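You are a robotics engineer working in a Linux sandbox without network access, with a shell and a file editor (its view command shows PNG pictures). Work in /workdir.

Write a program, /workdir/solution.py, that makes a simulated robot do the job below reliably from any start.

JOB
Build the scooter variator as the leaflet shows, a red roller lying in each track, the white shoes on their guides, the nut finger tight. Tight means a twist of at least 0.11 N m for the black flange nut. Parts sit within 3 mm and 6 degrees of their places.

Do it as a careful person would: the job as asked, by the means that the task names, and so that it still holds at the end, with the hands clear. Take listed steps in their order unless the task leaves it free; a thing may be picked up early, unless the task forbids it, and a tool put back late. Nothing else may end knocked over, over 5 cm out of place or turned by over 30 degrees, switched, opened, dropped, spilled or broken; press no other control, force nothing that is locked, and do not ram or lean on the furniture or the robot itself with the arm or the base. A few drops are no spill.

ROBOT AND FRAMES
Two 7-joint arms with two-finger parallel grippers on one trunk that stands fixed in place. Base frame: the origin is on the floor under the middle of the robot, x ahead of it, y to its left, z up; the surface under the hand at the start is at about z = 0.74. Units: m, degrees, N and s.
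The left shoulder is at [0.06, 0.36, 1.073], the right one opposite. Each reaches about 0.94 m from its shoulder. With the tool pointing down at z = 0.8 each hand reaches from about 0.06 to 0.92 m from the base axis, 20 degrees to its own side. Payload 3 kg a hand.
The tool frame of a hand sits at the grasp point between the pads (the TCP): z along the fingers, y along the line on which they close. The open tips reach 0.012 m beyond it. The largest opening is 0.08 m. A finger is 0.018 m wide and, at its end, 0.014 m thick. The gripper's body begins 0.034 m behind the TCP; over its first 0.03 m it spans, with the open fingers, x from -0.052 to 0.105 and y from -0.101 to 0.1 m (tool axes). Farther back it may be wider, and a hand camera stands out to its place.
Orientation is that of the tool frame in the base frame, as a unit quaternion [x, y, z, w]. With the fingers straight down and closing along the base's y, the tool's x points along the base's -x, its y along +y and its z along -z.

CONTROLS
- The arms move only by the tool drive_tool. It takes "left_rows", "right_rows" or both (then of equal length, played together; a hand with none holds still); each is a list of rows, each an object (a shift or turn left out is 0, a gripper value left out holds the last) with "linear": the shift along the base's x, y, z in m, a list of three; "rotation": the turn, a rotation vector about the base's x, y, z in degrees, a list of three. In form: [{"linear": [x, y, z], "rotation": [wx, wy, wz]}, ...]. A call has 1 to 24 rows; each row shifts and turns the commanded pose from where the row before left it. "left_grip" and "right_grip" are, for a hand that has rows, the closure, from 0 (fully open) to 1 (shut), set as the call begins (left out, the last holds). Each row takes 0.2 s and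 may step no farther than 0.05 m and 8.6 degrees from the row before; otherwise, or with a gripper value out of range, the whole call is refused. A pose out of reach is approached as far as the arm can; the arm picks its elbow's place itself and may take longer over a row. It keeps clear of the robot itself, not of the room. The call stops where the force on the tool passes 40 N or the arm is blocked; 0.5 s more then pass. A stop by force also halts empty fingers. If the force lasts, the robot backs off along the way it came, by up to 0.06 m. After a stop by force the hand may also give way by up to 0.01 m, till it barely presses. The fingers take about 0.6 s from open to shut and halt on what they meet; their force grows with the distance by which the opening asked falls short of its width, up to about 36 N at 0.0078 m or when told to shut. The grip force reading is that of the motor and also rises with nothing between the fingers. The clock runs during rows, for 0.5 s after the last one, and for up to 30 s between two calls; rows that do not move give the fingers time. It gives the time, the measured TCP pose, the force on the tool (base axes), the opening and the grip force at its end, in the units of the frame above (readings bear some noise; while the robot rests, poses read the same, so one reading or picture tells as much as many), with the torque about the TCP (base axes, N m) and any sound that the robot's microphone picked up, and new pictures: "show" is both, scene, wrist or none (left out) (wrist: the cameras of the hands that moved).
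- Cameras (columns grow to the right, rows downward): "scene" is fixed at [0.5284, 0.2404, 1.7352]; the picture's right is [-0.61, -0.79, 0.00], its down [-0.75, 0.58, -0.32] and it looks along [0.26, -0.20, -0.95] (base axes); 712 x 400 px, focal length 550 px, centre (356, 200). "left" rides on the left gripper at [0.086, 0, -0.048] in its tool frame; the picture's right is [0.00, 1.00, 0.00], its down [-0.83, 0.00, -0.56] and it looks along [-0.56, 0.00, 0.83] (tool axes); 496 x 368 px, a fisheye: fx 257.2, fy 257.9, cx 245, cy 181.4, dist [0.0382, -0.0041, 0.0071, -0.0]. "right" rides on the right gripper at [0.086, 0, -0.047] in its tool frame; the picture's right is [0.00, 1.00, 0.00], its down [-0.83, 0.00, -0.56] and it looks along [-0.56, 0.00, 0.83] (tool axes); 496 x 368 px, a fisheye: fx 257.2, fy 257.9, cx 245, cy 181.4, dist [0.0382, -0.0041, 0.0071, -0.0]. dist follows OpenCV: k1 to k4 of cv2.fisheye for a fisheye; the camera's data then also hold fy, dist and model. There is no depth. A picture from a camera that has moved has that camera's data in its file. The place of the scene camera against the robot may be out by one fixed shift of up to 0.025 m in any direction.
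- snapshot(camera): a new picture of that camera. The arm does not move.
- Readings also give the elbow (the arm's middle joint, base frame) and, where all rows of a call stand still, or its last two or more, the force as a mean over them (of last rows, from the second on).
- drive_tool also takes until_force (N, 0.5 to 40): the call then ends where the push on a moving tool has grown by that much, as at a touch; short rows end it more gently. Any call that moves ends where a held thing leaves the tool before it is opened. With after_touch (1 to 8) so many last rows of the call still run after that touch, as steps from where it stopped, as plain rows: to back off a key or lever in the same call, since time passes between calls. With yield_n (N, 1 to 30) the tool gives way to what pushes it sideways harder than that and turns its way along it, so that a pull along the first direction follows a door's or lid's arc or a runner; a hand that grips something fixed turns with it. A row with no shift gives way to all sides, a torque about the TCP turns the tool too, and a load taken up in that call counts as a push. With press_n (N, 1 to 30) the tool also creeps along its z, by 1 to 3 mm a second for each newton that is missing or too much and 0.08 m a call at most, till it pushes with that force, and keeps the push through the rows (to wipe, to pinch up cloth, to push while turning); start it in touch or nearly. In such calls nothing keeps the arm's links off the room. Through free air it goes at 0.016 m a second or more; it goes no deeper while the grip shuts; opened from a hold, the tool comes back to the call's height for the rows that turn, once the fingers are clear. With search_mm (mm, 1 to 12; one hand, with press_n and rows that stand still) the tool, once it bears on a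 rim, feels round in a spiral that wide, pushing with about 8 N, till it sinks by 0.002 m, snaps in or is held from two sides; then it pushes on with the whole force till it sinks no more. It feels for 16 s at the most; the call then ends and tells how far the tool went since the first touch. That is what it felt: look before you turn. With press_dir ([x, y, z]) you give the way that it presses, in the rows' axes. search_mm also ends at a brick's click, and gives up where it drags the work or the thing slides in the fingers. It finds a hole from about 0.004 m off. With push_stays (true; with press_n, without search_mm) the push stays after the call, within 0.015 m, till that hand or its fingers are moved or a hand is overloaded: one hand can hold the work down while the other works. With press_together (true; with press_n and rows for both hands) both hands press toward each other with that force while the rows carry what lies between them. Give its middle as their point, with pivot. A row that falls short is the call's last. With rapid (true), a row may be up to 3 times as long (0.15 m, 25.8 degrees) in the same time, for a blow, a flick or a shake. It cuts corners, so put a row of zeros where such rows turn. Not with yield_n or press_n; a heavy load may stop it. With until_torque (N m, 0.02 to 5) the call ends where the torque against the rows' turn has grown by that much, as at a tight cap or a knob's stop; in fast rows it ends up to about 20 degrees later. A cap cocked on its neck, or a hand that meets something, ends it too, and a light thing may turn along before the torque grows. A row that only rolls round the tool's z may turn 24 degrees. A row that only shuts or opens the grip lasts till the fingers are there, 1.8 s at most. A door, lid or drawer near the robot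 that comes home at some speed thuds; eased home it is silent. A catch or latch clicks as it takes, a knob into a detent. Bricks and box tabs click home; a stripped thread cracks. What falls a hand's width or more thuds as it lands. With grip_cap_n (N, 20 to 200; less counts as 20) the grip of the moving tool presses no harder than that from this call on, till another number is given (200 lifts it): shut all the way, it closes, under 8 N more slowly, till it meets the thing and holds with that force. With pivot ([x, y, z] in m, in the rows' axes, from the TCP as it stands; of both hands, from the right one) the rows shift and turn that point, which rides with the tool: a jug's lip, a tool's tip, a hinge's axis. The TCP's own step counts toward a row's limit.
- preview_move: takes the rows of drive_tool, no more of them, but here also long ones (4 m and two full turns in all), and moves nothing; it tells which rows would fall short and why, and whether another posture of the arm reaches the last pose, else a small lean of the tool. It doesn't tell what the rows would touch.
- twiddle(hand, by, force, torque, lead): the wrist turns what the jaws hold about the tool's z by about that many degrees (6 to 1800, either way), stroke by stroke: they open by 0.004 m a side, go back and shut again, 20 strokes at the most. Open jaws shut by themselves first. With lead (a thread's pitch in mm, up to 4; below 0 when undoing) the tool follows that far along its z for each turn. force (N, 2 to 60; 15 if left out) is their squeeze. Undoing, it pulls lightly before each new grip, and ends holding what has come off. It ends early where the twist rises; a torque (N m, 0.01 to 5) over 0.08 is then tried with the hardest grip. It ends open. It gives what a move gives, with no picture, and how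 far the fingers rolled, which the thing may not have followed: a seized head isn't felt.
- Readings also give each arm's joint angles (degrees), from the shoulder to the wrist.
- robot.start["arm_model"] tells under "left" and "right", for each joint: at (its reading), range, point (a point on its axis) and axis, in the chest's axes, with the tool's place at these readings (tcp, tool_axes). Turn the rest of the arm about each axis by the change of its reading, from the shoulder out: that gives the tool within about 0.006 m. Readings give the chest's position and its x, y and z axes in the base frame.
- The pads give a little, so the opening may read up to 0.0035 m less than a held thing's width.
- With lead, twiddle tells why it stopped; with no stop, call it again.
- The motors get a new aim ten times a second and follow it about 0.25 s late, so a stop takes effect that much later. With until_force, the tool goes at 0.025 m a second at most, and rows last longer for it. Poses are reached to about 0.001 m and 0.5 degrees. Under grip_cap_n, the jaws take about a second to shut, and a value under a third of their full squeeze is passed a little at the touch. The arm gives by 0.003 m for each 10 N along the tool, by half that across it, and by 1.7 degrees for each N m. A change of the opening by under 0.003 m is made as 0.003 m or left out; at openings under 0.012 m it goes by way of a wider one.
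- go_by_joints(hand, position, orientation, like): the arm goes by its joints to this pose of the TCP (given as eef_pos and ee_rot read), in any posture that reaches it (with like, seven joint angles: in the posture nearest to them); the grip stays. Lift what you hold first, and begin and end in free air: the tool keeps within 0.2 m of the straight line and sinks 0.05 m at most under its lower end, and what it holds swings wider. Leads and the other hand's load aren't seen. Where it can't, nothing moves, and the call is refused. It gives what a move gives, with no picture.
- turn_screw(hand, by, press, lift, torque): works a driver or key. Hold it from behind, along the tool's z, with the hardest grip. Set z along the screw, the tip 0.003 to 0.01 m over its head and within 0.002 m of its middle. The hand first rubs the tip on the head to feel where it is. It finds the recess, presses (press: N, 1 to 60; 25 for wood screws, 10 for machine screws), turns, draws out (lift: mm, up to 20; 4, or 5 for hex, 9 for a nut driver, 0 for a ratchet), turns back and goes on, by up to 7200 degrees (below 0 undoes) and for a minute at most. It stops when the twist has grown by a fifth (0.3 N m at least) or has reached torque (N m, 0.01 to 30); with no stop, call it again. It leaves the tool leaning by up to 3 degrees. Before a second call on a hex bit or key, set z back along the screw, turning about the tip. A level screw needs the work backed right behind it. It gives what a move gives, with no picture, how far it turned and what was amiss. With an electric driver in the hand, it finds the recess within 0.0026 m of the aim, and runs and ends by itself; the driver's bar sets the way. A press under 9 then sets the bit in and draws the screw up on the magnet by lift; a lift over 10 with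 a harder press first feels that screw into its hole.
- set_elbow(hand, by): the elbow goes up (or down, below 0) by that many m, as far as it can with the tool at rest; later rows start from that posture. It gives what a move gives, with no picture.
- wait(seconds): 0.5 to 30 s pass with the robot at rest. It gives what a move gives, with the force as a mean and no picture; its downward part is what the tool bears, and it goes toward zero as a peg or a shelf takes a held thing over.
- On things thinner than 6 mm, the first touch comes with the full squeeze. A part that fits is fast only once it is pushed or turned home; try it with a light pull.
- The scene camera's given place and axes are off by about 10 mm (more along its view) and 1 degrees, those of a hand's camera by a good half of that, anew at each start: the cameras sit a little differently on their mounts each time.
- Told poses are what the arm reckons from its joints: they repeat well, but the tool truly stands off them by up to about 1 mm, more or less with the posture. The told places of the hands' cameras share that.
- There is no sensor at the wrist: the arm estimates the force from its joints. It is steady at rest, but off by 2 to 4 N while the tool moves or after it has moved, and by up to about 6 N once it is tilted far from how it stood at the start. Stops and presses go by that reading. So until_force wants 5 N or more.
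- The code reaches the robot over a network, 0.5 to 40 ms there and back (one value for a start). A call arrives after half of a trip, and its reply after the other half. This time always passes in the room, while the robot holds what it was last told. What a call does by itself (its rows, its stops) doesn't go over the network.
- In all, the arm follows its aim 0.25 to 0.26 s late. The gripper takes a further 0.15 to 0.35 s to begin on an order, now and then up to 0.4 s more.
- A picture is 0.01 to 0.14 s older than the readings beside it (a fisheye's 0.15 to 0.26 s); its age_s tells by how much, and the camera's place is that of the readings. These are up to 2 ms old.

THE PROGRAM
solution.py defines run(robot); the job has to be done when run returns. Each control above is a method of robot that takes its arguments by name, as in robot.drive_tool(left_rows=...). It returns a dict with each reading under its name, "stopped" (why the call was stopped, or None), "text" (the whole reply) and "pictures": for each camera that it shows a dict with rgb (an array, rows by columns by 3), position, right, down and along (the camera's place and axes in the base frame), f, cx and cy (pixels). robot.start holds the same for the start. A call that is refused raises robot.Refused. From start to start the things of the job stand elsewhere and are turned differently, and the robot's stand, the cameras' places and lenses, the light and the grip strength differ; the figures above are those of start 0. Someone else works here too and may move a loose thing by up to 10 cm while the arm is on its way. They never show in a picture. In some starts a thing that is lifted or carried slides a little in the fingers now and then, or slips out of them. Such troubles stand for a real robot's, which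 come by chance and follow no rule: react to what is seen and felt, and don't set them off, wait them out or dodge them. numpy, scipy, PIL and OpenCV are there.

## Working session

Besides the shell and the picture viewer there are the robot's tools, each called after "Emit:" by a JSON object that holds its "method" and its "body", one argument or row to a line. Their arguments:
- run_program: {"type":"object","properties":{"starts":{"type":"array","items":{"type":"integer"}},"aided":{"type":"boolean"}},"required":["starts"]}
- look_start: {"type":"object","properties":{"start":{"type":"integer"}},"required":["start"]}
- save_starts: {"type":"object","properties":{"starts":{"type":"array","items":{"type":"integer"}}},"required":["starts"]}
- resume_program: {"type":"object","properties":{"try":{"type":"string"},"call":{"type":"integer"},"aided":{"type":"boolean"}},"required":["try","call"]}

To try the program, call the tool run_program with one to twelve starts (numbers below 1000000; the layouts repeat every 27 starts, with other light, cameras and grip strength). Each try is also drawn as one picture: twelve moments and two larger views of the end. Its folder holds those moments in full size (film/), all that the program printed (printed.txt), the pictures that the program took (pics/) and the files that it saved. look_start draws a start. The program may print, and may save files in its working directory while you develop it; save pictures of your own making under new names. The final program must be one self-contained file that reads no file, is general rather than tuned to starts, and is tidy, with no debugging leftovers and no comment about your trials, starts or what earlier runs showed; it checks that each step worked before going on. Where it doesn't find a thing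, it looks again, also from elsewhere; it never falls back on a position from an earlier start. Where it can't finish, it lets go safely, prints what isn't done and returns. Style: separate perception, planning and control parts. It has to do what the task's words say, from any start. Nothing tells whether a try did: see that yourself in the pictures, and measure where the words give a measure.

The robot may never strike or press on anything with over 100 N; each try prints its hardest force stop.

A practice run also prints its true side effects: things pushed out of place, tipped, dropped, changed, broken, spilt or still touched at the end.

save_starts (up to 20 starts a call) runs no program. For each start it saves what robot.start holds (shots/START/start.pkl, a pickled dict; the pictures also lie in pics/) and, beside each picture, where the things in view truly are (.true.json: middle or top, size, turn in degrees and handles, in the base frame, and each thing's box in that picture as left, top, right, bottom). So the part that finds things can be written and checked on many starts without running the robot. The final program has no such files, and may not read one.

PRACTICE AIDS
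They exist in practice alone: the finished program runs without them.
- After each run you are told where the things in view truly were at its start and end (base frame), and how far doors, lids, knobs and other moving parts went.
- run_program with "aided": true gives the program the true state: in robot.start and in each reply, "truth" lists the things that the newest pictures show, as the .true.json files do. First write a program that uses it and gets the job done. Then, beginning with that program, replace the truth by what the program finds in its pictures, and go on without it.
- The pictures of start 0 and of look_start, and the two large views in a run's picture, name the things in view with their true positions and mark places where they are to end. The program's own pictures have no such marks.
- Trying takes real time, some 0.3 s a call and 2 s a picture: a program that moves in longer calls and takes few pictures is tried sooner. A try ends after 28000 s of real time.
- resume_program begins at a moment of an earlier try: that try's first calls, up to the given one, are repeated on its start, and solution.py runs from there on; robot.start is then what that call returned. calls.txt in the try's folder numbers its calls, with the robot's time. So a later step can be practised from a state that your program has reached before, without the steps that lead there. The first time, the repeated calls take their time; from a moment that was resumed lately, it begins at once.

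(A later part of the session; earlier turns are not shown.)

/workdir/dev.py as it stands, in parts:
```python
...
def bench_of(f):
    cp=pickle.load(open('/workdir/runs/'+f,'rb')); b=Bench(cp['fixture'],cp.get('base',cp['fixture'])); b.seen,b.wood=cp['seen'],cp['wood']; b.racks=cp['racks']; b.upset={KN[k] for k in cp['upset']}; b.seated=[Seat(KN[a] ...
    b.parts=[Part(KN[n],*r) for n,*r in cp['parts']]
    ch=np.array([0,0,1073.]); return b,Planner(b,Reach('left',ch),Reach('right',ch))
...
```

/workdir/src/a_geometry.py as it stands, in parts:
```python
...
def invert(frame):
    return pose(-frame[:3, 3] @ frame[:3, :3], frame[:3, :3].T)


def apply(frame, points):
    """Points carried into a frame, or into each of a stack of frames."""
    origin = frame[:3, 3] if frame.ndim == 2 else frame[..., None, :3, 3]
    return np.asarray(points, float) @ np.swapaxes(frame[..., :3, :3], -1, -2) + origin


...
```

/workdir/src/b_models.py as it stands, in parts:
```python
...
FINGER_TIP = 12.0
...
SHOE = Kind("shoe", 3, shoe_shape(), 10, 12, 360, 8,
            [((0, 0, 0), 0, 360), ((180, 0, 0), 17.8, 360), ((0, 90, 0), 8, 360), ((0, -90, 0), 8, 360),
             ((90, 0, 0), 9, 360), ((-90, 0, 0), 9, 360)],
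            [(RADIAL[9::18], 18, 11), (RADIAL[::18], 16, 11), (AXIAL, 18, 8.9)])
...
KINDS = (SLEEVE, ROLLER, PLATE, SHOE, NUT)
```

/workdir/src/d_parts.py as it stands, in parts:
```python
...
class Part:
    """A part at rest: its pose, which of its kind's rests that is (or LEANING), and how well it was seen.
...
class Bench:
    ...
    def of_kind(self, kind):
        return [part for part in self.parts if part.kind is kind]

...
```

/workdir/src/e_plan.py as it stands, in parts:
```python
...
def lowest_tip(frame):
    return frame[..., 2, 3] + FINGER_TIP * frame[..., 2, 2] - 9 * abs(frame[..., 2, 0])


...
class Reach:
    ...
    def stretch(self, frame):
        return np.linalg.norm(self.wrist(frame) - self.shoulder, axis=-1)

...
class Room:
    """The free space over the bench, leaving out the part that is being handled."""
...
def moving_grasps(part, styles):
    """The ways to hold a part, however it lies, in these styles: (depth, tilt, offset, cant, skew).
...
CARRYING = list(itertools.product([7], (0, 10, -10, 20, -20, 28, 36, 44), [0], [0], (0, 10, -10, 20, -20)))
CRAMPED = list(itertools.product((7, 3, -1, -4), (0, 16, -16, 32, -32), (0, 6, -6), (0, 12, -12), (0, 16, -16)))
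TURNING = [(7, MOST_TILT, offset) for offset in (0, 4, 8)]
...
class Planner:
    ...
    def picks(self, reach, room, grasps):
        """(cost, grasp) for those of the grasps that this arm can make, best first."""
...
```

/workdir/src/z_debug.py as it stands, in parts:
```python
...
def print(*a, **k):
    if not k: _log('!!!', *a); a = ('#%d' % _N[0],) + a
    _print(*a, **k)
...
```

```bash
cd /workdir; cat src/d_parts.py
```

```text
# ======================================================================================
# Perception: loose parts
# ======================================================================================

FAIR_MATCH, SEAT_MATCH, SURE_MATCH, CLEAR_MATCH, PLAIN_MATCH = 0.42, 0.5, 0.55, 0.62, 0.72
TINTS = ("none", "hand", "wood", "blue", "gold", "red", "grey")
LEANING = -1


def chroma(image):
    """Logarithms of red and of blue over green, which hardly change with the light."""
    logs = np.log(cv2.GaussianBlur(image, (0, 0), 0.8) + 8)
    return logs[..., [0, 2]] - logs[..., [1]]


def wood_chroma(shots, fixture):
    """The bench's colour as this camera shows it, taken from a ring round the fixture."""
    ring = apply(fixture, [radius * heading(yaw) for radius in (105, 115, 125) for yaw in range(0, 360, 4)])
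    samples = []
    for shot in shots:
        columns, rows = np.rint(shot.pixels(ring[shot.sees(ring)])).astype(int).T
        samples.append(chroma(shot.image)[rows, columns])
    samples = np.vstack(samples)
    return np.median(samples[samples[:, 0] - samples[:, 1] > 0.25], 0)


@functools.lru_cache(maxsize=4)
def tints(shot):
    """Masks of the colour classes in a shot."""
    red, blue = np.moveaxis(chroma(shot.image) - shot.wood, -1, 0)
    return {"red": red > 0.3, "gold": (red + 0.3 * blue < -0.08) & (blue < 0.03) | (blue < -0.22) & (red < 0.15),
            "grey": (blue > 0.16) & (red < 0.02) & (red > -0.5) & ~is_blue(shot.image),
            "wood": (np.abs(red + 0.3 * blue) < 0.06) & (np.abs(blue) < 0.15)}


def silhouette(shot, points, grow=0):
    """Mask of the convex outline of these points."""
    mask = np.zeros(shot.rgb.shape[:2], np.uint8)
    hull = cv2.convexHull(np.rint(np.clip(shot.pixels(points), -2000, 2000)).astype(np.int32))
    cv2.fillConvexPoly(mask, hull, 1)
    if grow:
        cv2.polylines(mask, [hull], True, 1, 2 * grow)
    return mask > 0


def solids(bodies):
    """(corner points, colour class) of all that makes up these posed shapes, lowest first."""
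    found = [(apply(frame, points), tint) for shape, frame in bodies for points, tint in shape.solids]
    return sorted(found, key=lambda solid: (solid[1] == "hand", solid[0][:, 2].max()))


@functools.lru_cache(maxsize=4)
def foreseen(shot):
    """For each colour class, the mask of where known things show it."""
    labels = np.zeros(shot.rgb.shape[:2], int)
    for points, tint in solids(shot.blockers):
        if shot.inside(shot.pixels(points), -40).any():
            labels[silhouette(shot, points, 2)] = TINTS.index(tint)
    return {tint: labels == k for k, tint in enumerate(TINTS)}


def opened(mask, width):
    """The mask without what is narrower than this."""
    return cv2.morphologyEx(mask.astype(np.uint8), cv2.MORPH_OPEN, np.ones((width, width))) > 0


def changes(shot, before, distance=160):
    """Mask of where a shot differs from an earlier one from about the same place, in more than its shading."""
    new, old = (np.log(cv2.GaussianBlur(picture.image, (0, 0), 0.8) + 15) for picture in (shot, before))
    rays = shot.rays(np.indices(new.shape[1::-1]).T)
    source = before.pixels(apply(shot.camera, distance * rays)).astype(np.float32)
    old = cv2.remap(old, source[..., 0], source[..., 1], cv2.INTER_LINEAR, borderMode=cv2.BORDER_REPLICATE)
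    shading = cv2.medianBlur(np.clip(128 + 100 * (new - old).mean(-1), 0, 255).astype(np.uint8), 121)
    new -= (shading[..., None] - 128.0) / 100
    beyond = np.maximum(new - cv2.dilate(old, np.ones((3, 3))), cv2.erode(old, np.ones((3, 3))) - new).max(-1)
    return opened(~opened(beyond <= 0.12, 5), 4)


def patches(mask):
    """(middle pixel, mask) of each patch in a mask, largest first."""
    count, labels, stats, centres = cv2.connectedComponentsWithStats(opened(mask, 2).astype(np.uint8))
    for label in sorted(range(1, count), key=lambda label: -stats[label, cv2.CC_STAT_AREA]):
        if stats[label, cv2.CC_STAT_AREA] >= 15:
            yield centres[label], labels == label


def triangulate(shots, pixel, mask, heights):
    """The point at a pixel of the first shot, at the height at which the second shows a patch of a mask there."""
    places = np.array([shots[0].on_plane(pixel, height * UP) for height in heights])
    misses = [np.linalg.norm(shots[1].pixels(places) - middle, axis=1) / patch.sum() ** 0.5 for middle, patch in patches(mask)]
    return places[np.min(misses + [np.full(len(places), 1.0)], 0).argmin()]


class Part:
    """A part at rest: its pose, which of its kind's rests that is (or LEANING), and how well it was seen.
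    A stray is one that has fallen on or against the fixture."""

    def __init__(self, kind, frame, rest=0, score=1.0, stray=False):
        self.kind, self.pose, self.rest, self.score, self.stray = kind, frame, rest, score, stray

    @property
    def middle(self):
        return apply(self.pose, self.kind.middle)

    @property
    def points(self):
        return apply(self.pose, self.kind.shape.points)

    @property
    def anchor(self):
        """The point at which its colour shows. A standing sleeve mirrors the bench but for its top."""
        return self.middle + (21 * UP if self.kind is SLEEVE and self.rest == 0 else 0)


def showing(shot, part):
    """(rows, columns) of pixels in which a part would show, and what share of it that is."""
    rows, columns = np.nonzero(silhouette(shot, part.points))
    rows, columns = rows[::1 + len(rows) // 600], columns[::1 + len(rows) // 600]
    toward = (shot.camera[:3, 3] - part.middle) / np.linalg.norm(shot.camera[:3, 3] - part.middle)
    front = part.middle + 0.6 * np.max((part.points - part.middle) @ toward) * toward
    seen = shot.sees(shot.on_plane(np.c_[columns, rows], front, toward), part.kind.shape)
    return (rows[seen], columns[seen]), seen.sum() / max(len(seen), 40)


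def colour_fits(shot, part):
    """Whether the picture has the part's colour where it would show."""
    masks, (pixels, share) = tints(shot), showing(shot, part)
    if share < 0.5:
        return False
    around = masks["wood"] & ~silhouette(shot, part.points) & foreseen(shot)["none"]
    close = around & silhouette(shot, part.points, 12)
    if around.any():
        red, _, blue = (shot.image[pixels] / np.median(shot.image[close if close.sum() > 30 else around], 0)).T
        if part.kind is SHOE and np.percentile(blue, 90) < 1.7:
            return False
        if part.kind is NUT and np.any(np.percentile(red, (15, 85)) > (0.6, 1.15)):
            return False
    if part.kind is PLATE:
        return np.mean(~masks["wood"][pixels]) > 0.6 and np.mean(masks["gold"][pixels]) > 0.2
    return np.mean(masks[part.kind.tint][pixels]) > (0.08 if part.kind is SLEEVE else 0.3)


def stands_free(shot, part):
    """Whether bare wood shows round the part, so that it is no piece of something unknown and larger."""
    ring = silhouette(shot, part.points, 6) & ~silhouette(shot, part.points, 2) & foreseen(shot)["none"]
    return np.sum(tints(shot)["wood"] & ring) >= 0.55 * ring.sum() - 10


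def agreement(shots, shape, frame, span=0):
    return np.mean([shot.match(shape, frame, span)[0] or 0.0 for shot in shots])


def best_match(shots, shape, frames, span=0):
    return max(frames, key=lambda frame: agreement(shots, shape, frame, span))


def best_turn(shots, frame, yaws):
    """The plate's pose, turned by the one of these angles that suits its notches and its ramps best."""
    return max((frame @ pose(rotation=spin(yaw)) for yaw in yaws),
               key=lambda turned: agreement(shots, PLATE.shape, turned) + agreement(shots, RAMPS, turned) / 2)


def settle(shots, part):
    """The part refitted to the shots, as it lies: free to slide and turn on its level, or to lean."""
    shots, shape, frame = [shot.for_kind(part.kind) for shot in shots], part.kind.shape, part.pose
    if part.rest != LEANING:
        freedom = [4, 4, 0.2, FIXED, FIXED, 6 if part.kind.rests[part.rest][1] else FIXED]
    elif len(shots) == 1:
        freedom = [4, 4, 1, 6, 6, 6]
    else:
        freedom, ray = [4, 4, 4, 6, 6, 6], shots[-1].camera[:3, 3] - part.middle
        frame = best_match(shots[:1], shape, [shifted(frame, step * ray / ray[2]) for step in range(-14, 15, 2)], 1)
    for reaches in ((16, 12, 8), (6, 4)) if part.kind is PLATE and part.rest == LEANING else ():
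        frame = refine(shots, shape, frame, pose(apply(frame, part.kind.middle)), freedom, reaches)
        frame = best_turn(shots, frame, range(0, 120, 2))
    frame = refine(shots, shape, frame, pose(apply(frame, part.kind.middle)), freedom)
    return Part(part.kind, frame, part.rest, agreement(shots, shape, frame, int(len(shots) > 2)))


def attitudes(kind, rest):
    """Poses of a part that lies this way on a level through the origin, or leans with its middle there."""
    if rest == LEANING:
        angles, step, skip = (range(4, 75, 10), 15, 14) if kind is PLATE else ((12, 24, 38), 60, 2)
        leans = [pose(rotation=turn(angle * heading(yaw))) for angle in angles for yaw in range(0, 360, step)]
        frames = [lean @ frame for k in range(len(kind.rests)) for frame in attitudes(kind, k)[::skip] for lean in leans]
        return [shifted(frame, -apply(frame, kind.middle)) for frame in frames]
    frame, symmetry = kind.rests[rest]
    return [pose(rotation=spin(yaw)) @ frame for yaw in np.arange(0, symmetry or 1, min(12, 200 / kind.radius))]


def readings(shots, pixel, kind, rest, level):
    """The parts of this kind, lying this way on a level, that would explain the last shot round a pixel."""
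    shot, guesses = shots[-1], []
    for frame in attitudes(kind, rest):
        anchor = Part(kind, frame, rest).anchor
        guesses.append(shifted(frame, shot.on_plane(pixel, anchor + level * UP) - anchor))
    span = int(shot.sharpness(guesses[0][:3, 3]) * (20 if kind is PLATE or kind is SLEEVE and rest else 11)) + 2
    frames = [frame for score, frame in scan(shot.for_kind(kind), kind.shape, guesses, span, kind.middle)
              if score > (0.1 if rest == LEANING else 0.25)]
    if len(shots) > 2:
        frames = sorted(frames[:40], key=lambda frame: -agreement(shots, kind.shape, frame, 4))
    for frame in frames[:8 if rest == LEANING else 3]:
        part = settle(shots, Part(kind, frame, rest))
        if part.score > FAIR_MATCH and colour_fits(shot, part):
            part.score -= 0.15 * (kind.tint == "grey" and not stands_free(shot, part))
            yield part


def in_hand(shot, kind, expected, lifted):
    """The pose of a held part in the tool frame, and how well it fits.

    One picture hardly tells depth. Before the part is lifted its height is known, which tells how far
    it sits toward the camera; afterwards, what changes is put down to sliding along the fingers."""
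    shots = [shot.for_kind(kind)]
    axes, start = shot.hand @ pose((0, 0, 7)), shot.hand @ expected
    score = functools.partial(agreement, shots, kind.shape)

    def best_of(slides, freedom):
        tried = [axes @ pose((x, 0, z), turn((0, swivel, 0))) @ invert(axes) @ start for x, z, swivel in slides]
        fits = [refine(shots, kind.shape, frame, axes, freedom) for frame in sorted(tried, key=score)[-3:]]
        return max(fits, key=lambda frame: score(frame) - 0.01 * np.linalg.norm(frame[:3, 3] - start[:3, 3]))

    if not lifted:
        best = best_of(lattice(np.arange(-3, 3.1, 0.5), [0], [0]), [0.8, 0.25, 0.1, 0.3, 0.5, 0.7])
    else:
        best = refine(shots, kind.shape, start, axes, [0.15, 0.25, 0.15, 0.3, 0.3, 0.7])
        if score(best) < PLAIN_MATCH:
            slid = best_of(lattice((-2, 0, 2), np.arange(-4, 10.1, 0.5), range(-24, 25, 4)), [0.3, 0.25, 2, 0.4, 3, 0.7])
            best = slid if score(slid) > score(best) + 0.1 else best
    if kind is PLATE:
        best = refine(shots, kind.shape, best_turn(shots, best, range(-15, 16)), axes, [0.15, 0.25, 0.15, 0.3, 0.3, 0.7])
    return invert(shot.hand) @ best, score(best)


def on_shaft(shots, fixture):
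    """The nut as far as it has come down the shaft. It takes a slanting shot to tell that."""
    tried = [fixture @ pose((0, 0, z), spin(yaw)) for z in np.arange(67, SHAFT_TOP + 2) for yaw in range(0, 60, 6)]
    frame = best_match(shots, NUT.shape, tried, 1)
    frame = refine(shots, NUT.shape, frame, frame, [0.2, 0.2, 1.5, FIXED, FIXED, 5])
    return Part(NUT, frame, score=min(agreement([shot], NUT.shape, frame) for shot in shots))


def red_overlap(shot, part):
    """How well the red in a shot fills a roller's outline without spilling over it; None if it is hidden."""
    pixels, share = showing(shot, part)
    red, outline = tints(shot)["red"], silhouette(shot, part.points, 3)
    spill = red & silhouette(shot, part.points, 9) & ~outline & ~foreseen(shot)["red"]
    return np.mean(red[pixels]) - 4 * spill.sum() / outline.sum() if share > 0.6 else None


def hub_is_filled(shot, sleeve):
    """Whether a shot from above shows the sleeve's bright top, where an empty hub has a dark gap."""
    def brightness(radius, z):
        ring = apply(sleeve.pose, [radius * heading(yaw) + z * UP for yaw in range(0, 360, 5)])
        columns, rows = np.rint(shot.pixels(ring)).astype(int).T
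        return np.median(shot.image[rows, columns].mean(-1))

    return brightness(10, 20.6) > 0.7 * brightness(15, 12.1)


def on_seat(shots, kind, frame):
    """The part that should be at this pose, or has stuck on its way there, refitted to the shots;
    the first is the steepest."""
    if kind is not ROLLER:
        frame = best_match(shots, kind.shape, [shifted(frame, rise * UP) for rise in range(-1, 13)])
    if kind is PLATE:
        frame = best_turn(shots, frame, range(-6, 7))
    part = Part(kind, refine([shot.for_kind(kind) for shot in shots], kind.shape, frame, pose(apply(frame, kind.middle)),
                             [0.6, 0.6, 0.6, 0.7, 0.7, 2]))
    scores = [red_overlap(shot, part) if kind is ROLLER else shot.match(kind.shape, part.pose)[0] for shot in shots]
    part.score = np.mean([score for score in scores if score is not None] or [0.0])
    part.score *= kind is not SLEEVE or hub_is_filled(shots[0], part)
    return part


def rack_under(shot, pixel, level):
    """The pose of the rack on which the roller at this pixel lies, or None."""
    spot = shot.on_plane(pixel, (level + RACK_TOP + 9) * UP) - (RACK_TOP + 9) * UP
    tried = [pose(spot + along * heading(yaw), spin(yaw)) for yaw in range(0, 180, 3) for along in range(-60, 61, 15)]
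    fits = [refine([shot], RACK, frame, frame, [3, 3, FIXED, FIXED, FIXED, 2])
            for _, frame in scan(shot, RACK, tried, int(11 * shot.sharpness(spot)), RACK_TOP * UP)[:4]]
    fits = [frame for frame in fits if agreement([shot], RACK, frame) > 0.3]
    return best_match([shot], RACK, fits) if fits else None


# ======================================================================================
# Perception: the bench
# ======================================================================================


class Bench:
    """What is known of the bench: the fixture, the racks, the bare wood, the loose parts and the filled
    seats. upset holds the kinds of which a part may have fallen or been knocked."""

    STEP, HALF, LEAN = 2.0, 540.0, 1.9

    def __init__(self, fixture, base):
        self.fixture, self.base, self.level = fixture, base, fixture[2, 3]
        self.shape = fixture_shape(bearing((invert(fixture) @ base)[:3, 0]))
        self.racks, self.parts, self.seated, self.upset = [], [], [], set()
        ticks = np.arange(-self.HALF, self.HALF + self.STEP, self.STEP)
        self.cells = fixture[:3, 3] + np.stack([*np.meshgrid(ticks, ticks, indexing="ij"), np.zeros((len(ticks),) * 2)], -1)
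        self.seen, self.wood = np.zeros((2, len(ticks), len(ticks)), bool)

    def cell(self, points):
        index = np.rint((np.asarray(points)[..., :2] - self.cells[0, 0, :2]) / self.STEP).astype(int)
        return tuple(np.moveaxis(np.clip(index, 0, len(self.cells) - 1), -1, 0))

    def distances(self, point):
        return np.hypot(self.cells[:, :1, 0] - point[0], self.cells[:1, :, 1] - point[1])

    def spread(self, values, by):
        """Per cell, the largest of the values within this distance."""
        size = 2 * round(by / self.STEP) + 1
        return cv2.dilate(values, cv2.getStructuringElement(cv2.MORPH_ELLIPSE if by < 16 else cv2.MORPH_RECT, (size, size)))

    def is_on_fixture(self, point, margin=0):
        return np.abs(apply(invert(self.base), point)[:2]).max() < BASE_HALF + margin

    def may_lie_there(self, part):
        """Whether a part is beside the fixture, or may have fallen onto its base."""
        on_base = part.kind in self.upset and part.middle[2] < self.level + BASE_TOP + 25 and gap(
            part.middle, self.fixture[:3, 3]) > 50
        return on_base or not self.is_on_fixture(part.middle)

    def hides(self, points, eye):
        """Which of these points the fixture hides from an eye."""
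        return self.shape.hides(apply(invert(self.fixture), points), apply(invert(self.fixture), eye))

    def of_kind(self, kind):
        return [part for part in self.parts if part.kind is kind]

    def loose_kinds(self, tint):
        """The kinds of this colour of which not all parts are seated."""
        return [kind for kind in KINDS if kind.tint == tint and sum(seat.kind is kind for seat in self.seated) < kind.count]

    def bodies(self):
        """(shape, pose) of all that stays in its place."""
        return ([(self.shape, self.fixture)] + [(RACK, frame) for frame in self.racks]
                + [(seat.kind.shape, self.fixture @ seat.pose) for seat in self.seated])

    def relief(self, bodies):
        """Per cell, the height of these posed shapes over the bench."""
        heights = np.zeros(self.wood.shape, np.float32)
        for points, _ in solids(bodies):
            corners = np.rint(16 * (points[:, 1::-1] - self.cells[0, 0, 1::-1]) / self.STEP).astype(np.int32)
            cv2.fillConvexPoly(heights, cv2.convexHull(corners), points[:, 2].max() - self.level, shift=4)
        return heights

    def top(self):
        """The cells of the bench top: those within the outline of all the wood seen."""
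        mask = np.zeros(self.wood.shape, np.uint8)
        if self.wood.any():
            cv2.fillConvexPoly(mask, cv2.convexHull(cv2.findNonZero(self.wood.astype(np.uint8))), 1)
        return mask > 0

    def inland(self, radius):
        """Per cell, how far it lies within the bare wood; a hole that a part of this radius explains counts as wood."""
        def distance_from(mask):
            return cv2.distanceTransform((~mask).astype(np.uint8), cv2.DIST_L2, 5) * self.STEP

        beyond = distance_from(self.wood | (self.relief(self.bodies()) > 0)) > radius + 16
        beyond[[0, -1]] = beyond[:, [0, -1]] = True
        return np.maximum(distance_from(beyond) - radius - 16, 0)

    def under(self, part):
        """The cells that a part hides, or may hide in a slanting view."""
        return self.top() & (self.distances(part.middle) < part.kind.radius + 20)

    def heights(self, without=None):
        """Per cell, the height over the bench of the known things, and that of the unknown ones.
        Whatever stands behind the bare wood is taken for a leaflet that leans back."""
        known = self.relief(self.bodies() + [(part.kind.shape, part.pose) for part in self.parts if part is not without])
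        explained = (self.spread(known, 20) > 0) | (without is not None and self.under(without))
        foreign = opened(self.seen & self.top() & ~self.wood & ~explained, 11)
        back = np.where(self.wood | (known > 0), self.cells[..., 0], -np.inf).max(0)
        back = np.where(back > self.fixture[0, 3] + BASE_HALF, back, np.inf)
        back = sliding_window_view(np.pad(back, 2, "edge"), 5).min(-1)
        behind = self.cells[..., 0] - back
        return known, np.where(behind > 0, 8 + self.LEAN * behind, 35.0 * foreign).astype(np.float32)

    def take(self, part):
        """Notes that a part has been lifted off."""
        self.parts.remove(part)
        self.wood |= self.under(part) & (self.cells[..., 0] < part.middle[0] + part.kind.radius)

    def add(self, part):
        """Notes a part, unless one that was seen better stands in its place."""
        rivals = [other for other in self.parts
                  if gap(other.middle, part.middle) < 0.6 * (other.kind.radius + part.kind.radius)]
        if all(part.score >= other.score for other in rivals):
            self.parts = [other for other in self.parts if other not in rivals] + [part]

    def supports(self, shot, pixel, height):
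        """The levels on which something can lie that shows at this pixel, at a height over its support."""
        relief = self.relief(self.bodies())
        return [self.level + top for top in (0, RACK_TOP, BASE_TOP, WALL_TOP, RIM_TOP, PLATE_TOP) if np.any(
            abs(relief[self.distances(shot.on_plane(pixel, (self.level + top + height) * UP)) < 8] - top) < 0.5)]

    def identify(self, shots, pixel, kinds, middles=()):
        """The part that best explains the last shot round a pixel, and agrees with the others; or None.
        Unless its kind has been upset, a part counts as tipped over only where that fits far better.
        middles are the heights at which the middle of a leaning part is to be tried, if known."""
        found, floor = [(FAIR_MATCH, None)], self.level + self.relief(self.bodies())

        def consider(kind, rest, doubt):
            height = Part(kind, attitudes(kind, max(rest, 0))[0], rest).anchor[2]
            levels = self.supports(shots[-1], pixel, height)
            for level in levels if rest != LEANING else middles or [level + min(height, 12) + 3 for level in levels]:
                found.extend((part.score - doubt + 0.02 * (level > self.level), part)
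                             for part in readings(shots, pixel, kind, rest, level)
                             if np.mean(part.points[:, 2] < floor[self.cell(part.points)] - 3) < 0.12)

        def best():
            return max(found, key=lambda item: item[0])

        for kind in kinds:
            consider(kind, 0, 0)
        for kind in kinds:
            for rest in range(1, len(kind.rests)) if best()[0] < PLAIN_MATCH or kind in self.upset else ():
                consider(kind, rest, 0.02 if kind in self.upset else 0.2)
        for kind in kinds:
            if best()[0] < CLEAR_MATCH and kind in self.upset and shots[-1].sharpness(shots[-1].on_plane(pixel, self.level * UP)) > 1:
                consider(kind, LEANING, 0.12)
        return best()[1]

    def find_racks(self, shot):
        for pixel, _ in patches(tints(shot)["red"]):
            place = shot.on_plane(pixel, (self.level + RACK_TOP + 9) * UP)
            if shot.sharpness(place) > 0.6 and self.inland(20)[self.cell(place)] > 10 and not self.relief(self.bodies())[self.cell(place)]:
                self.racks += [frame for frame in [rack_under(shot, pixel, self.level)] if frame is not None]

    def map_wood(self, shot):
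        pixels = shot.pixels(self.cells)
        rays = self.cells - shot.camera[:3, 3]
        fresh = shot.inside(pixels, 3) & (-rays[..., 2] > 0.4 * np.linalg.norm(rays, axis=-1))
        columns, rows = np.rint(pixels[fresh]).astype(int).T
        bare, free = np.zeros_like(fresh), foreseen(shot)["none"] | foreseen(shot)["wood"]
        bare[fresh] = (tints(shot)["wood"] & free)[rows, columns]
        fresh[fresh] = free[rows, columns]
        count, labels, stats, _ = cv2.connectedComponentsWithStats(opened(bare, 6).astype(np.uint8))
        self.wood |= (labels > 0) & (stats[labels, cv2.CC_STAT_AREA] > (90 / self.STEP) ** 2)
        self.seen |= fresh

    def observe(self, shot):
        """Takes in a shot: maps the wood, forgets the parts that are gone and looks for new ones."""
        self.map_wood(shot)
        hidden = foreseen(shot)["hand"].copy()
        for part in sorted(self.parts, key=lambda part: np.linalg.norm(part.middle - shot.camera[:3, 3])):
            outline = silhouette(shot, part.points)
            in_view = showing(shot, part)[1] > 0.9 and (outline & hidden).sum() < 0.1 * outline.sum()
            if in_view and shot.sharpness(part.middle) > 0.6 and not (part.stray or colour_fits(shot, part)):
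                self.parts.remove(part)
            elif part.score > CLEAR_MATCH:
                hidden |= silhouette(shot, part.points, 3)
        for tint in ("gold", "red", "grey"):
            kinds, left = self.loose_kinds(tint), tints(shot)[tint] & (foreseen(shot)["none"] | foreseen(shot)["wood"])
            if self.upset.intersection(kinds):
                left |= opened(tints(shot)[tint] & (left | foreseen(shot)["blue"]), 6)
            hidden |= self._search(shot, left & ~hidden, kinds)

    def compare(self, shots, earlier, kind):
        """Notes the strays of this kind that have come since the earlier shots.
        The first shot is from above, the second from the side."""
        self.parts = [part for part in self.parts if not part.stray]
        known = self.parts + [Part(kind, self.fixture @ seat.pose) for seat in self.seated if seat.kind is kind]
        shots, masks = [shot.among(self.bodies()) for shot in shots], []
        for shot, before in zip(shots, earlier):
            explained = [foreseen(shot)["hand"], foreseen(shot)["none"] & tints(shot)["wood"]]
            explained += [silhouette(shot, part.points, 3) for part in known]
            masks.append((changes(shot, before) if kind.tint == "grey" else tints(shot)[kind.tint]) & ~np.any(explained, 0))
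        for pixel, patch in patches(masks[0]):
            place = triangulate(shots, pixel, masks[1], self.level + np.arange(4, 100))
            if self.is_on_fixture(place, kind.radius) and patch.sum() > 0.3 * (kind.radius * shots[0].sharpness(place)) ** 2:
                masked = [shot.within(mask) for shot, mask in zip(shots, masks)]
                part = self.identify(masked[::-1], pixel, [kind], [place[2] - 4, place[2] + 4])
                if part is not None:
                    part.stray = True
                    self.add(part)

    def _search(self, shot, left, kinds):
        """Notes the parts that the patches of a mask belong to; returns the mask of these parts."""
        taken, inland = np.zeros_like(left), self.inland(max([kind.radius for kind in kinds] + [0]))
        for pixel, patch in patches(left):
            place = shot.on_plane(pixel, (self.level + 10) * UP)
            area = np.sum(patch & ~taken) / shot.sharpness(place) ** 2
            likely = [kind for kind in kinds if 0.3 < area / kind.radius ** 2 < 10]
            if not likely or shot.sharpness(place) < 0.6 or inland[self.cell(place)] == 0:
                continue
            part = self.identify([shot], pixel, likely)
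            if part and inland[self.cell(part.middle)] > 5 and self.may_lie_there(part):
                self.add(part)
                taken |= silhouette(shot, part.points, 3)
                if np.sum(patch & taken) >= 15:
                    taken |= self._search(shot, patch & ~taken, kinds)
        return taken
```

```bash
cd /workdir; cat src/z_debug.py; cat t41.py; cat t42.py; cat ed.py; cat dev.py; cat lg.py; cat dr.py
```

```text
# ---------------- practice wrapper (not part of the final program) ----------------
import pickle as _pk, os as _os, time as _time, traceback as _tb, sys as _sys
np.set_printoptions(precision=2, suppress=True, linewidth=200)
_DROP = []; _RNG = []; _CFG = {}
_LOG = open('log.txt', 'w'); _N = [0, 0]
def _log(*a): print(*a, file=_LOG, flush=True)
def _f(v): return ' '.join('%.1f' % a for a in np.ravel(v))
def _rel(a, b):
    return _f(a[:3, 3] - b[:3, 3]) + ' / ' + _f(turn_vector(a[:3, :3] @ b[:3, :3].T))
class _Robot:
    def __init__(s, robot): s._r = robot; s.start = robot.start; s.Refused = robot.Refused
    def __getattr__(s, name):
        def call(**k):
            if name == 'drive_tool' and _DROP and _DROP[0]:
                _DROP.clear(); key = [a for a in k if a.endswith('rows')][0]; side = key[:-5]; rows = k[key]
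                n = int(_RNG[0].integers(int(_CFG.get('late', 0) * (len(rows) - 3)), max(1, len(rows) - 2))); _log('*** DROP at row', n, 'of', len(rows))
                if n: call(**{key: rows[:n]})
                call(**{key: rows[n:n + 3], side + '_grip': 0.4})
                r = dict(call(**{key: [Hand.STILL] * 2, side + '_grip': 0.55})); r['stopped'] = 'left the tool'; return r
            r = getattr(s._r, name)(**k); _N[0] += 1
            side = k.get('hand') or ('left' if 'left_rows' in k else 'right')
            opts = {a: b for a, b in k.items() if not a.endswith('rows') and a not in ('hand', 'press_dir')}
            if side + '_eef_pos' in r:
                _log('  #%d' % _N[0], side[0], name if name != 'drive_tool' else len(k[side + '_rows']), *['%s=%s' % (a[-9:], round(b, 2) if isinstance(b, float) else b) for a, b in opts.items()],
                     '|', _f(np.array(r[side + '_eef_pos']) * 1e3), 'F', _f(r[side + '_force']), 'w%.1f' % (r[side + '_gripper_width'] * 1e3), (r['stopped'] or '')[:90], 'j3=%d' % r[side + '_joint angles'][2] if abs(r[side + '_joint angles'][2]) > 70 else '',
                     *[l for l in r['text'].split('\n') if l.split(':')[0] not in r and 'joints allow a turn' not in l and l[:90] != (r['stopped'] or '')[:90] and not l.startswith('picture')][:3])
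            s.last = r
            return r
        return call
def _wrap(owner, name, before=None, after=None):
    old = getattr(owner, name) if not isinstance(owner, dict) else owner[name]
    def new(*a, **k):
        if before: before(*a, **k)
        r = old(*a, **k)
        if after: after(r, *a, **k)
        return r
    if isinstance(owner, dict): owner[name] = new
    else: setattr(owner, name, new)
_KN = {k.name: k for k in KINDS}
def _parts(job): return [(p.kind.name, p.pose, p.rest, p.score, p.stray) for p in job.bench.parts]
_TN = {'pulley sleeve': SLEEVE, 'ramp plate': PLATE, 'red roller weight': ROLLER, 'white guide shoe': SHOE, 'black flange nut': NUT}
def _truth(hand, kind, near):
    ts = [t for t in (hand.reply.get('truth') or []) if _TN.get(t['name']) is kind]
    if not ts: return ''
    t = min(ts, key=lambda t: np.linalg.norm(np.array(t['centre']) * 1e3 - near))
    return 'true ' + _f(np.array(t['centre']) * 1e3 - near) + ' yaw %d' % t['yaw']
def _seats(job): return [(s.kind.name, s.yaw) for s in job.bench.seated] if job.bench else []
def _save_shot(shot, hand):
    _N[1] = shot.n = _N[0]; job = _JOB[0]
    _pk.dump(dict(pic=hand.reply['pictures'][hand.side], hand=shot.hand, opening=shot.opening, mount=hand.mount, wood=hand.wood, truth=hand.reply.get('truth'),
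                  kind=hand.grasp and hand.grasp.kind.name, held=hand.held, fixture=job.bench and job.bench.fixture, base=job.bench and job.bench.base, parts=job.bench and _parts(job),
                  seated=_seats(job), racks=job.bench and job.bench.racks, upset=job.bench and [k.name for k in job.bench.upset]), open('s%03d.pkl' % _N[0], 'wb'))
def _checkpoint(job, seat, tag='fit'):
    _log('===', tag, seat.kind.name, seat.yaw, 'call', _N[0], 'clock', job.robot.__dict__.get('last', {}).get('clock'))
    _pk.dump(dict(hands=[(h.told_mount, h.mount, h.wood) for h in (job.fitter, job.helper)], fixture=job.bench.fixture, base=job.bench.base, seen=job.bench.seen, wood=job.bench.wood,
                  racks=job.bench.racks, upset=[k.name for k in job.bench.upset], parts=_parts(job), seated=_seats(job), n=_N[0], busy=job.busy.side, tag=tag, steps=len(STEPS) - STEPS.index(job.steps[0]), letdowns=job.planner.letdowns, posts=job.posts, reference=[s.n for s in job.reference], refs=[s.__dict__ | {'blockers': None, '_red': None, '_field': None} for s in job.reference] if tag == 'recover' or seat in [s[0] for s in STEPS] else None), open('cp%03d.pkl' % _N[0], 'wb'))
def _known(job): _log('known:', *['%s%s(%s)%.2f' % (p.kind.name[:3], p.rest or '', ','.join('%.0f' % v for v in p.middle), p.score) for p in job.bench.parts if len(job.bench.upset) == 0 or p.kind.tint in [k.tint for k in job.steps[0][0:1] for k in [k.kind]]])
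_wrap(Hand, 'look', after=_save_shot)
_wrap(Job, 'fetch', before=_checkpoint)
_wrap(Job, 'recover', before=lambda job, seats: _checkpoint(job, seats[0], 'recover'))
_wrap(Job, 'survey', after=lambda r, job: _known(job))
_wrap(Job, 'pick', before=lambda job, hand, part, g, slack: _log('pick', hand.side, part.kind.name, part.rest, _f(part.middle), 'w%d yaw %.0f tilt %d cant %d skew %d off %d stretch %.0f' % (g.width, hand.reach.yaw(g.pose), g.tilt, g.cant, g.skew, g.offset, hand.reach.stretch(g.pose))))
_wrap(Job, 'push', before=lambda job, hand, p, a, b: _log('push', hand.side, p.kind.name, p.rest, _f(p.middle), 'by', _f(b[:3, 3] - a[:3, 3]), 'axis', a[:3, 2]))
_wrap(Job, 'put_down', before=lambda job, hand, f, p: _log('put', hand.side, p.kind.name, p.rest, _f(p.middle)))
_wrap(Job, 'fixture_in', after=lambda r, job, shot: _log(' fixture', _rel(r @ pose((0, 0, 50)), job.bench.fixture @ pose((0, 0, 50))), '%.2f' % (shot.match(job.bench.shape, r)[0] or 0)))
_wrap(Hand, 'turn_by', before=lambda hand, a: _log(' turn by %.2f from %.2f' % (a, bearing(hand.pose[:3, 0]))), after=lambda r, hand, a: _log(' to %.2f' % bearing(hand.pose[:3, 0])))
_wrap(Seat, 'twist', after=lambda r, seat, f: seat.kind is PLATE and _log(' twist %.2f' % r))
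_wrap(Job, 'evidence', after=lambda r, job, seat, shots: _log(' evidence', seat.kind.name, seat.yaw, len(shots), '%.2f' % r))
def _maybe_drop(job, hand, goal, opening=None):
    left = _CFG.get('drops', {})
    if hand.grasp and left.get(hand.grasp.kind.name[:3], 0) > 0 and _RNG[0].random() < _CFG.get('p', 0.6):
        left[hand.grasp.kind.name[:3]] -= 1; job.make_way_for(hand); _DROP.append(True)
_wrap(Job, 'travel', before=_maybe_drop)
_wrap(globals(), 'in_hand', after=lambda r, shot, kind, e, lifted: _log(' in hand' if lifted else ' gripped', _rel(r[0] @ pose(kind.middle), e @ pose(kind.middle)), '%.2f' % r[1], _truth(_JOB[0].busy, kind, apply(shot.hand @ r[0], kind.middle))))
_wrap(Bench, 'identify', after=lambda p, bench, shots, *a: len(shots) > 1 and _log(' seen', *((p.kind.name, p.rest, _f(p.middle), '%.2f' % p.score, _truth(_JOB[0].busy, p.kind, p.middle)) if p else ('nothing',))))
_wrap(Job, 'inspect', after=lambda r, job, place, d: (_log('inspect', _f(place), d), _known(job)))
_wrap(Bench, 'compare', after=lambda r, bench, *a: (_log('compared'), _known(_JOB[0])))
_print = print
def print(*a, **k):
    if not k: _log('!!!', *a); a = ('#%d' % _N[0],) + a
    _print(*a, **k)
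_JOB = [None]
def run(robot):
    robot = _Robot(robot); cfg = _CFG; cfg.update(eval(open('/workdir/cfg.txt').read()))
    _RNG.append(np.random.default_rng(cfg.get('seed', 0) + int(abs(robot.start['left_eef_pos'][0]) * 1e5)))
    cp = None
    if robot.start.get('clock', 0) > 0.5:
        cp = _pk.load(open('/workdir/' + cfg['cp'], 'rb')); _N[0] = cp['n']
        robot.start = dict(robot.start); robot.start['pictures'] = {s: robot._r.snapshot(camera=s)['pictures'][s] for s in ('left', 'right')}; _N[0] += 2
    job = _JOB[0] = Job(robot)
    if cp:
        for h, v in zip((job.fitter, job.helper), cp['hands']): h.told_mount, h.mount, h.wood = v
        job.bench = Bench(cp['fixture'], cp['base']); job.bench.seen, job.bench.wood = cp['seen'], cp['wood']
        job.bench.racks = cp['racks']; job.bench.upset = {_KN[k] for k in cp.get('upset', [])}
        job.bench.parts = [Part(_KN[n], *r) for n, *r in cp['parts']]
        job.planner = Planner(job.bench, job.fitter.reach, job.helper.reach); job.planner.letdowns = [l if isinstance(l, tuple) else (l[:3, 3], l) for l in cp['letdowns']]
        job.bench.seated = [s for seats in STEPS for s in seats if (s.kind.name, s.yaw) in cp['seated']]
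        job.busy = job.fitter if cp['busy'] == 'left' else job.helper
        job.steps = job.steps[-cp['steps']:]; job.posts = cp['posts']; job.reference = [Shot.__new__(Shot) for _ in cp['refs']]
        for s, d in zip(job.reference, cp['refs']): s.__dict__.update(d)
        job.prepare = (lambda: job.recover(job.steps[0])) if cp['tag'] == 'recover' else (lambda: None)
    if 'upto' in cfg: job.steps = [s for s in job.steps if STEPS.index(s) < cfg['upto']]
    if 'attempts' in cfg: Job.ATTEMPTS = cfg['attempts']
    if 'hook' in cfg:
        exec(open('/workdir/' + cfg['hook']).read(), globals())
        try: hook(job)
        except SystemExit: return
    t0 = _time.time()
    try: job.run()
    except Exception: _log(_tb.format_exc()); _print(_tb.format_exc()[-200:])
    _log('end; real time %.0f' % (_time.time() - t0), 'clock', robot.last.get('clock'))
import sys
from dev import *
# t41.py RUN:cp:kind[:shots...]  observe shots then plan
ims=[]
for a in sys.argv[1:]:
    run,cp,k,*ns=a.split(':'); kind=[x for x in KINDS if x.name.startswith(k)][0]
    b,P=bench_of(f'{run}/cp{int(cp):03d}.pkl'); b.upset.add(kind)
    for n in ns:
        s=shot(run,int(n)).among(b.bodies()); t0=time.time(); b.observe(s)
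        print(n,'%.0fs'%(time.time()-t0),s.camera[:3,3].round(),[(p.kind.name[:3],p.rest,p.middle.round().tolist(),round(float(p.score),2)) for p in b.parts if p.kind.tint==kind.tint])
        ims.append(overlay(s,[(p.kind.shape,p.pose) for p in b.of_kind(kind) if b.is_on_fixture(p.middle,20)] or [(b.shape,b.fixture)],250,pad=30))
    for p in b.of_kind(kind):
        if not b.is_on_fixture(p.middle,40): continue
        t0=time.time(); m=P.next_move([p],STEPS[KINDS.index(kind)][-1]); print(p.middle,'%.0fs'%(time.time()-t0),type(m).__name__,m and m.reach.side)
        t0=time.time(); m=P.pushing(p); print('  push %.0fs'%(time.time()-t0),m and (m.reach.side,m.start[:3,3],m.end[:3,3]-m.start[:3,3],m.start[:3,2]))
if ims: sheet(ims,5)
from dev import *
b,P=bench_of('040_start57/cp446.pkl'); p=[p for p in b.of_kind(SHOE)][0]; room=Room(b,p); print(p.pose)
for c,g in P.picks(P.helper,room,moving_grasps(p,CRAMPED))[:8]: print('%.1f'%c,g.width,g.tilt,g.offset,g.cant,g.skew,'tip %.1f'%(lowest_tip(g.pose)-b.level),'stretch %.0f'%P.helper.stretch(g.pose),g.pose[:3,2],g.pose[:3,1])
def sub(f,a,b):
    f='/workdir/src/'+[n for n in __import__('os').listdir('/workdir/src') if n.startswith(f)][0]
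    s=open(f).read(); assert s.count(a)==1,(f,a,s.count(a)); open(f,'w').write(s.replace(a,b))
import glob,pickle,json,time
exec(''.join(open(f).read() for f in sorted(glob.glob('/workdir/src/[a-g]_*.py'))))
np.set_printoptions(precision=2,suppress=True,linewidth=170)
def load(f,mount=None):
    d=pickle.load(open(f,'rb')); s=Shot(d['pic'],pose(d['p']*1000,d['R']),d['w']*1000,mount); s.truth=d.get('truth'); s.name=f; return s
def overlay(shot,items,size=400,pad=10,g=0.7):
    tr=[shot.trace(sh,invert(shot.camera)@fr)[1] for sh,fr in items]; uv=np.vstack(tr)
    if not len(uv): return np.zeros((size,size,3),np.uint8)
    c=(uv.min(0)+uv.max(0))/2; half=(uv.max(0)-uv.min(0)).max()/2+pad; k=size/2/half
    M=np.array([[-k,0,size/2+k*c[0]],[0,-k,size/2+k*c[1]]])
    im=cv2.warpAffine(np.ascontiguousarray(shot.rgb[:,:,::-1]),M,(size,size),flags=cv2.INTER_CUBIC); im=(255*(im/255.)**g).astype(np.uint8)
    for t,col in zip(tr,itertools.cycle([(0,255,0),(255,0,255),(0,255,255),(255,255,0)])):
        for p in t: cv2.circle(im,tuple(int(round(a)) for a in M@[*p,1]),1,col,-1)
    return im
def sheet(ims,cols,f='/workdir/tmp/a.png'):
    ims=list(ims)
    while len(ims)%cols: ims.append(ims[0]*0)
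    cv2.imwrite(f,np.vstack([np.hstack(ims[i:i+cols]) for i in range(0,len(ims),cols)]))
KN={k.name:k for k in KINDS}; FIX=fixture_shape(0)
def shot(run,n):
    f=glob.glob(f'/workdir/runs/{run:03d}_*/s{n:03d}.pkl')[0] if isinstance(run,int) else f'/workdir/runs/{run}/s{n:03d}.pkl'
    d=pickle.load(open(f,'rb')); s=Shot(d['pic'],d['hand'],d['opening'],d['mount'],d['wood']); s.d=d; s.fixture=d['fixture']; s.kind=KN.get(d['kind']); s.held=d['held']
    s.seated=[Seat(KN[a],y) for a,y in d['seated']]
    if s.fixture is not None: s.blockers+=[(FIX,s.fixture)]+[(t.kind.shape,s.fixture@t.pose) for t in s.seated]
    s.blockers+=[(RACK,f) for f in d.get('racks') or []]
    if s.kind: s.blockers.append((s.kind.shape,s.hand@s.held))
    return s
def rel(a,b): return ' '.join('%.2f'%v for v in a[:3,3]-b[:3,3])+' / '+' '.join('%.2f'%v for v in turn_vector(a[:3,:3]@b[:3,:3].T))
def bench_of(f):
    cp=pickle.load(open('/workdir/runs/'+f,'rb')); b=Bench(cp['fixture'],cp.get('base',cp['fixture'])); b.seen,b.wood=cp['seen'],cp['wood']; b.racks=cp['racks']; b.upset={KN[k] for k in cp['upset']}; b.seated=[Seat(KN[a],y) for a,y in cp['seated']]
    b.parts=[Part(KN[n],*r) for n,*r in cp['parts']]
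    ch=np.array([0,0,1073.]); return b,Planner(b,Reach('left',ch),Reach('right',ch))
def hmap(b,without=None,f='/workdir/tmp/a.png'):
    h=np.maximum(*b.heights(without)); im=np.zeros(h.shape+(3,),np.uint8); im[b.seen]=(60,60,60); im[b.wood]=(60,110,150)
    im[h>0]=np.c_[np.clip(100+2*h[h>0],0,255),np.clip(h[h>0],0,255),0*h[h>0]]
    cv2.imwrite(f,cv2.resize(im[::-1,::-1],None,fx=1.5,fy=1.5,interpolation=cv2.INTER_NEAREST))
import sys,glob,re
f=glob.glob(f'/workdir/runs/{sys.argv[1]}*/log.txt')[0] if '_' not in sys.argv[1] else f'/workdir/runs/{sys.argv[1]}/log.txt'
a,b=(int(sys.argv[2]),int(sys.argv[3])) if len(sys.argv)>3 else (None,None)
n=0
for l in open(f):
    m=re.match(r'  #(\d+)',l)
    if m: n=int(m.group(1))
    if a is None:
        if not m or 'stopped' in l or 'twiddle' in l: print((l.rstrip() if m else '%d '%n+l.rstrip())[:200])
    elif a<=n<=b: print(l.rstrip()[:900])
import sys,glob,re
# where drops happened and what became known
for f in sorted(glob.glob(f'runs/{sys.argv[1]}*/log.txt')):
    L=open(f).read().split('\n'); print(f[5:-8],[l for l in L if l.startswith('end')])
    for i,l in enumerate(L):
        if 'slipped out' in l:
            forced=[k for k in range(max(0,i-5),i) if 'DROP' in L[k]]
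            c=[x for x in L[forced[0]:i] if x.startswith('  #')][0] if forced else L[i-1]
            k=l[17:20]; kn=[x for x in L[i:i+40] if x.startswith('known')][1:2]
            print('  ',k,L[forced[0]][12:] if forced else 'REAL',c.split()[0],c.split('|')[1].split('F')[0],'->',' '.join(w for w in ''.join(kn).split() if w[:3]==k and not re.search(r'\((75|85)\d,\d+,75[6-9]',w)))
            if len(sys.argv)>2:
                for x in L[i:]:
                    if x.startswith(('pick','put',' seen')): print('        ',x[:110])
                    if x.startswith(' evidence') and x.split()[-2]=='1': break
```

```bash
cd /workdir; cat > t43.py <<'E'
from dev import *
b,P=bench_of('040_start57/cp446.pkl'); p=[p for p in b.of_kind(SHOE)][0]; room=Room(b,p); print(p.pose,p.rest)
def bite(g):
    x,y,z=apply(invert(g.pose)@g.part_pose,g.kind.shape.points).T
    d=np.minimum(9-abs(x),FINGER_TIP-z)
    return d[y>g.width/4].max(),d[y<-g.width/4].max()
for r in (P.helper,P.fitter):
  for c,g in P.picks(r,room,moving_grasps(p,CRAMPED))[:14]: print(r.side,'%.1f'%c,g.width,g.tilt,g.offset,g.cant,g.skew,'tip %.1f'%(lowest_tip(g.pose)-b.level),'stretch %.0f'%r.stretch(g.pose),np.array(bite(g)))
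E
python t43.py; python lg.py 040_start57 | sed -n '/recover shoe/,$p' | head -60
```

```text
[[  0.84   0.54   0.   846.64]
 [  0.54  -0.84   0.   -26.46]
 [  0.    -0.    -1.   757.86]
 [  0.     0.     0.     1.  ]] 1
right 15.1 18 -32 -6 -12 16 tip 10.6 stretch 708 [2.59 0.7 ]
248 === recover shoe 0 call 248 clock 467.8
252 inspect 804.1 23.3 835.2 230
252 known: nut(917,-199,746)0.78 sho(701,-232,750)0.63 sho(707,-107,750)0.67 sho-1(840,-61,753)0.68
254  fixture 0.5 0.6 0.1 / -0.0 0.0 -0.1 0.77
256  fixture -0.4 0.6 -0.2 / -0.0 0.1 -0.1 0.68
256  twist 0.04
258  fixture 0.2 0.7 0.4 / -0.0 -0.0 -0.1 0.76
260  fixture -0.2 0.7 -0.2 / -0.0 0.0 -0.1 0.66
260  evidence shoe 0 2 0.00
260  evidence shoe 120 2 0.11
260  evidence shoe 240 2 0.23
260  seen nothing
260 compared
260 known: nut(917,-199,746)0.78 sho(701,-232,750)0.63 sho(707,-107,750)0.67 sho-1(840,-61,753)0.68
260 === fit shoe 0 call 260 clock 504.8
260 pick left shoe 0 706.9 -107.1 750.2 w18 yaw -183 tilt 12 cant 0 skew 0 off 0 stretch 685
271  seen shoe 0 706.8 -107.6 749.9 0.74 true -0.8 0.6 -0.9 yaw -3
275  gripped -1.2 0.1 0.0 / -0.1 -0.0 0.1 0.84 true -1.9 0.3 -1.1 yaw -2
275 *** DROP at row 13 of 20
278 !!! Setback: the shoe slipped out of the fingers.
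278 === recover shoe 0 call 278 clock 552.8
282 inspect 800.7 25.0 847.4 230
282 known: nut(917,-199,746)0.78 sho(701,-232,750)0.63 sho-1(840,-61,753)0.68 sho-1(848,-26,753)0.63
284  fixture 0.4 0.6 0.3 / -0.0 -0.0 -0.1 0.76
286  fixture -0.3 0.5 -0.3 / -0.1 0.1 -0.1 0.69
286  twist 0.02
288  fixture 0.3 0.6 0.3 / -0.0 0.0 -0.1 0.76
290  fixture -0.1 0.5 -0.2 / -0.0 0.0 -0.0 0.67
290  evidence shoe 0 2 0.00
290  evidence shoe 120 2 0.14
290  evidence shoe 240 2 0.23
290 compared
290 known: nut(917,-199,746)0.78 sho(701,-232,750)0.63 sho-1(840,-61,753)0.68 sho-1(848,-26,753)0.63
290 === fit shoe 0 call 290 clock 601.4
290 pick right shoe 0 700.5 -231.7 750.2 w16 yaw 80 tilt 0 cant 0 skew 0 off 0 stretch 575
301  seen shoe 0 700.4 -231.9 750.2 0.80 true -0.4 -0.1 -1.2 yaw -10
304 put right shoe 0 629.8 -160.2 750.2
  #306 r 5 til_force=6 | 630.4 -160.0 755.9 F 0.8 -1.3 0.5 w15.5 stopped in row 5 (right hand): the force on the tool changed by as much as was asked; the
308 pick left shoe 0 629.8 -160.2 750.2 w18 yaw -180 tilt 12 cant 0 skew 0 off 0 stretch 663
319  seen shoe 0 631.2 -160.3 750.0 0.73 true -1.2 0.3 -1.0 yaw 0
323  gripped -2.8 -0.1 -0.0 / 0.0 -0.1 0.1 0.84 true -0.7 -0.0 -0.7 yaw 1
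326  in hand -0.0 0.0 0.0 / 0.0 -0.0 -0.1 0.77 true -0.7 -0.6 -0.2 yaw 1
326  fixture 0.3 0.4 0.3 / -0.0 0.0 -0.1 0.72
328  in hand -0.0 -0.0 0.0 / 0.0 -0.0 -0.0 0.81 true -1.5 -0.4 -0.5 yaw 0
328  fixture 0.6 -0.0 0.0 / -0.1 0.0 0.0 0.68
  #331 l 6 til_force=7 | 829.0 60.8 832.5 F -0.9 0.0 -2.1 w17.3 stopped in row 3 (left hand): the force on the tool changed by as much as was asked; the c
  #332 l 6 til_force=7 | 828.8 60.4 832.5 F 1.4 2.4 -1.3 w17.3 stopped in row 3 (left hand): the force on the tool changed by as much as was asked; the c
  #333 l 2 press_n=10 search_mm=2 | 825.4 59.6 813.0 F -1.0 0.6 -2.2 w17.3 stopped in row 2 (left hand): it sank and bears again, or is held from two sides; the comm
337  fixture 0.3 0.1 0.1 / -0.0 0.0 -0.1 0.64
337  evidence shoe 0 1 0.64
337 === fit shoe 120 call 337 clock 699.5
339 inspect 875.8 59.8 740.2 260
339 known: nut(917,-199,746)0.78 sho-1(840,-61,753)0.68 sho-1(848,-26,753)0.63
341 inspect 875.8 -60.2 740.2 260
341 known: nut(917,-199,746)0.78 sho-1(840,-61,753)0.68 sho-1(848,-26,753)0.63
343 inspect 875.8 179.8 740.2 260
343 known: nut(917,-199,746)0.78 sho-1(840,-61,753)0.68 sho-1(848,-26,753)0.63
345 inspect 645.8 59.8 740.2 260
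345 known: nut(917,-199,746)0.78 sho-1(840,-61,753)0.68 sho-1(848,-26,753)0.63
347 inspect 645.8 -60.2 740.2 260
```

```bash
cd /workdir; cat > t44.py <<'E'
from dev import *
def bite(g):
    points=apply(g.held,g.kind.shape.points); out=[]
    for side in (-1,1):
        rim=points[abs(side*points[:,1]-g.width/2)<1]
        face=np.vstack([rim,(rim+rim.mean(0))/2])
        x,_,z=apply(invert(g.pose)@g.part_pose@invert(g.held),face).T
        out.append(np.minimum(9-abs(x),FINGER_TIP-z).max())
    return min(out)
for k in KINDS:
  for rest in range(len(k.rests)):
    p=Part(k,k.rests[rest][0],rest)
    row=[]
    for name,st in (('carry',CARRYING),('turn',TURNING),('cramp',CRAMPED)):
        gs=moving_grasps(p,st); b=np.array([bite(g) for g in gs] or [0])
        row.append('%s n=%d min %.1f <3:%d <4:%d'%(name,len(gs),b.min(),(b<3).sum(),(b<4).sum()))
    print(k.name,rest,*row,sep=' | ')
E
python t44.py
```

```text
sleeve | 0 | carry n=288 min 5.5 <3:0 <4:0 | turn n=108 min 1.9 <3:36 <4:68 | cramp n=3240 min 0.8 <3:456 <4:736/workdir/t44.py:6: RuntimeWarning: Mean of empty slice.
  face=np.vstack([rim,(rim+rim.mean(0))/2])
numpy/_core/_methods.py:136: RuntimeWarning: invalid value encountered in divide
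  ret = um.true_divide(
Traceback (most recent call last):
  File "/workdir/t44.py", line 15, in <module>
    gs=moving_grasps(p,st); b=np.array([bite(g) for g in gs] or [0])
                                        ~~~~^^^
  File "/workdir/t44.py", line 8, in bite
    out.append(np.minimum(9-abs(x),FINGER_TIP-z).max())
               ~~~~~~~~~~~~~~~~~~~~~~~~~~~~~~~~~~~~~^^
ValueError: zero-size array to reduction operation maximum which has no identity
```

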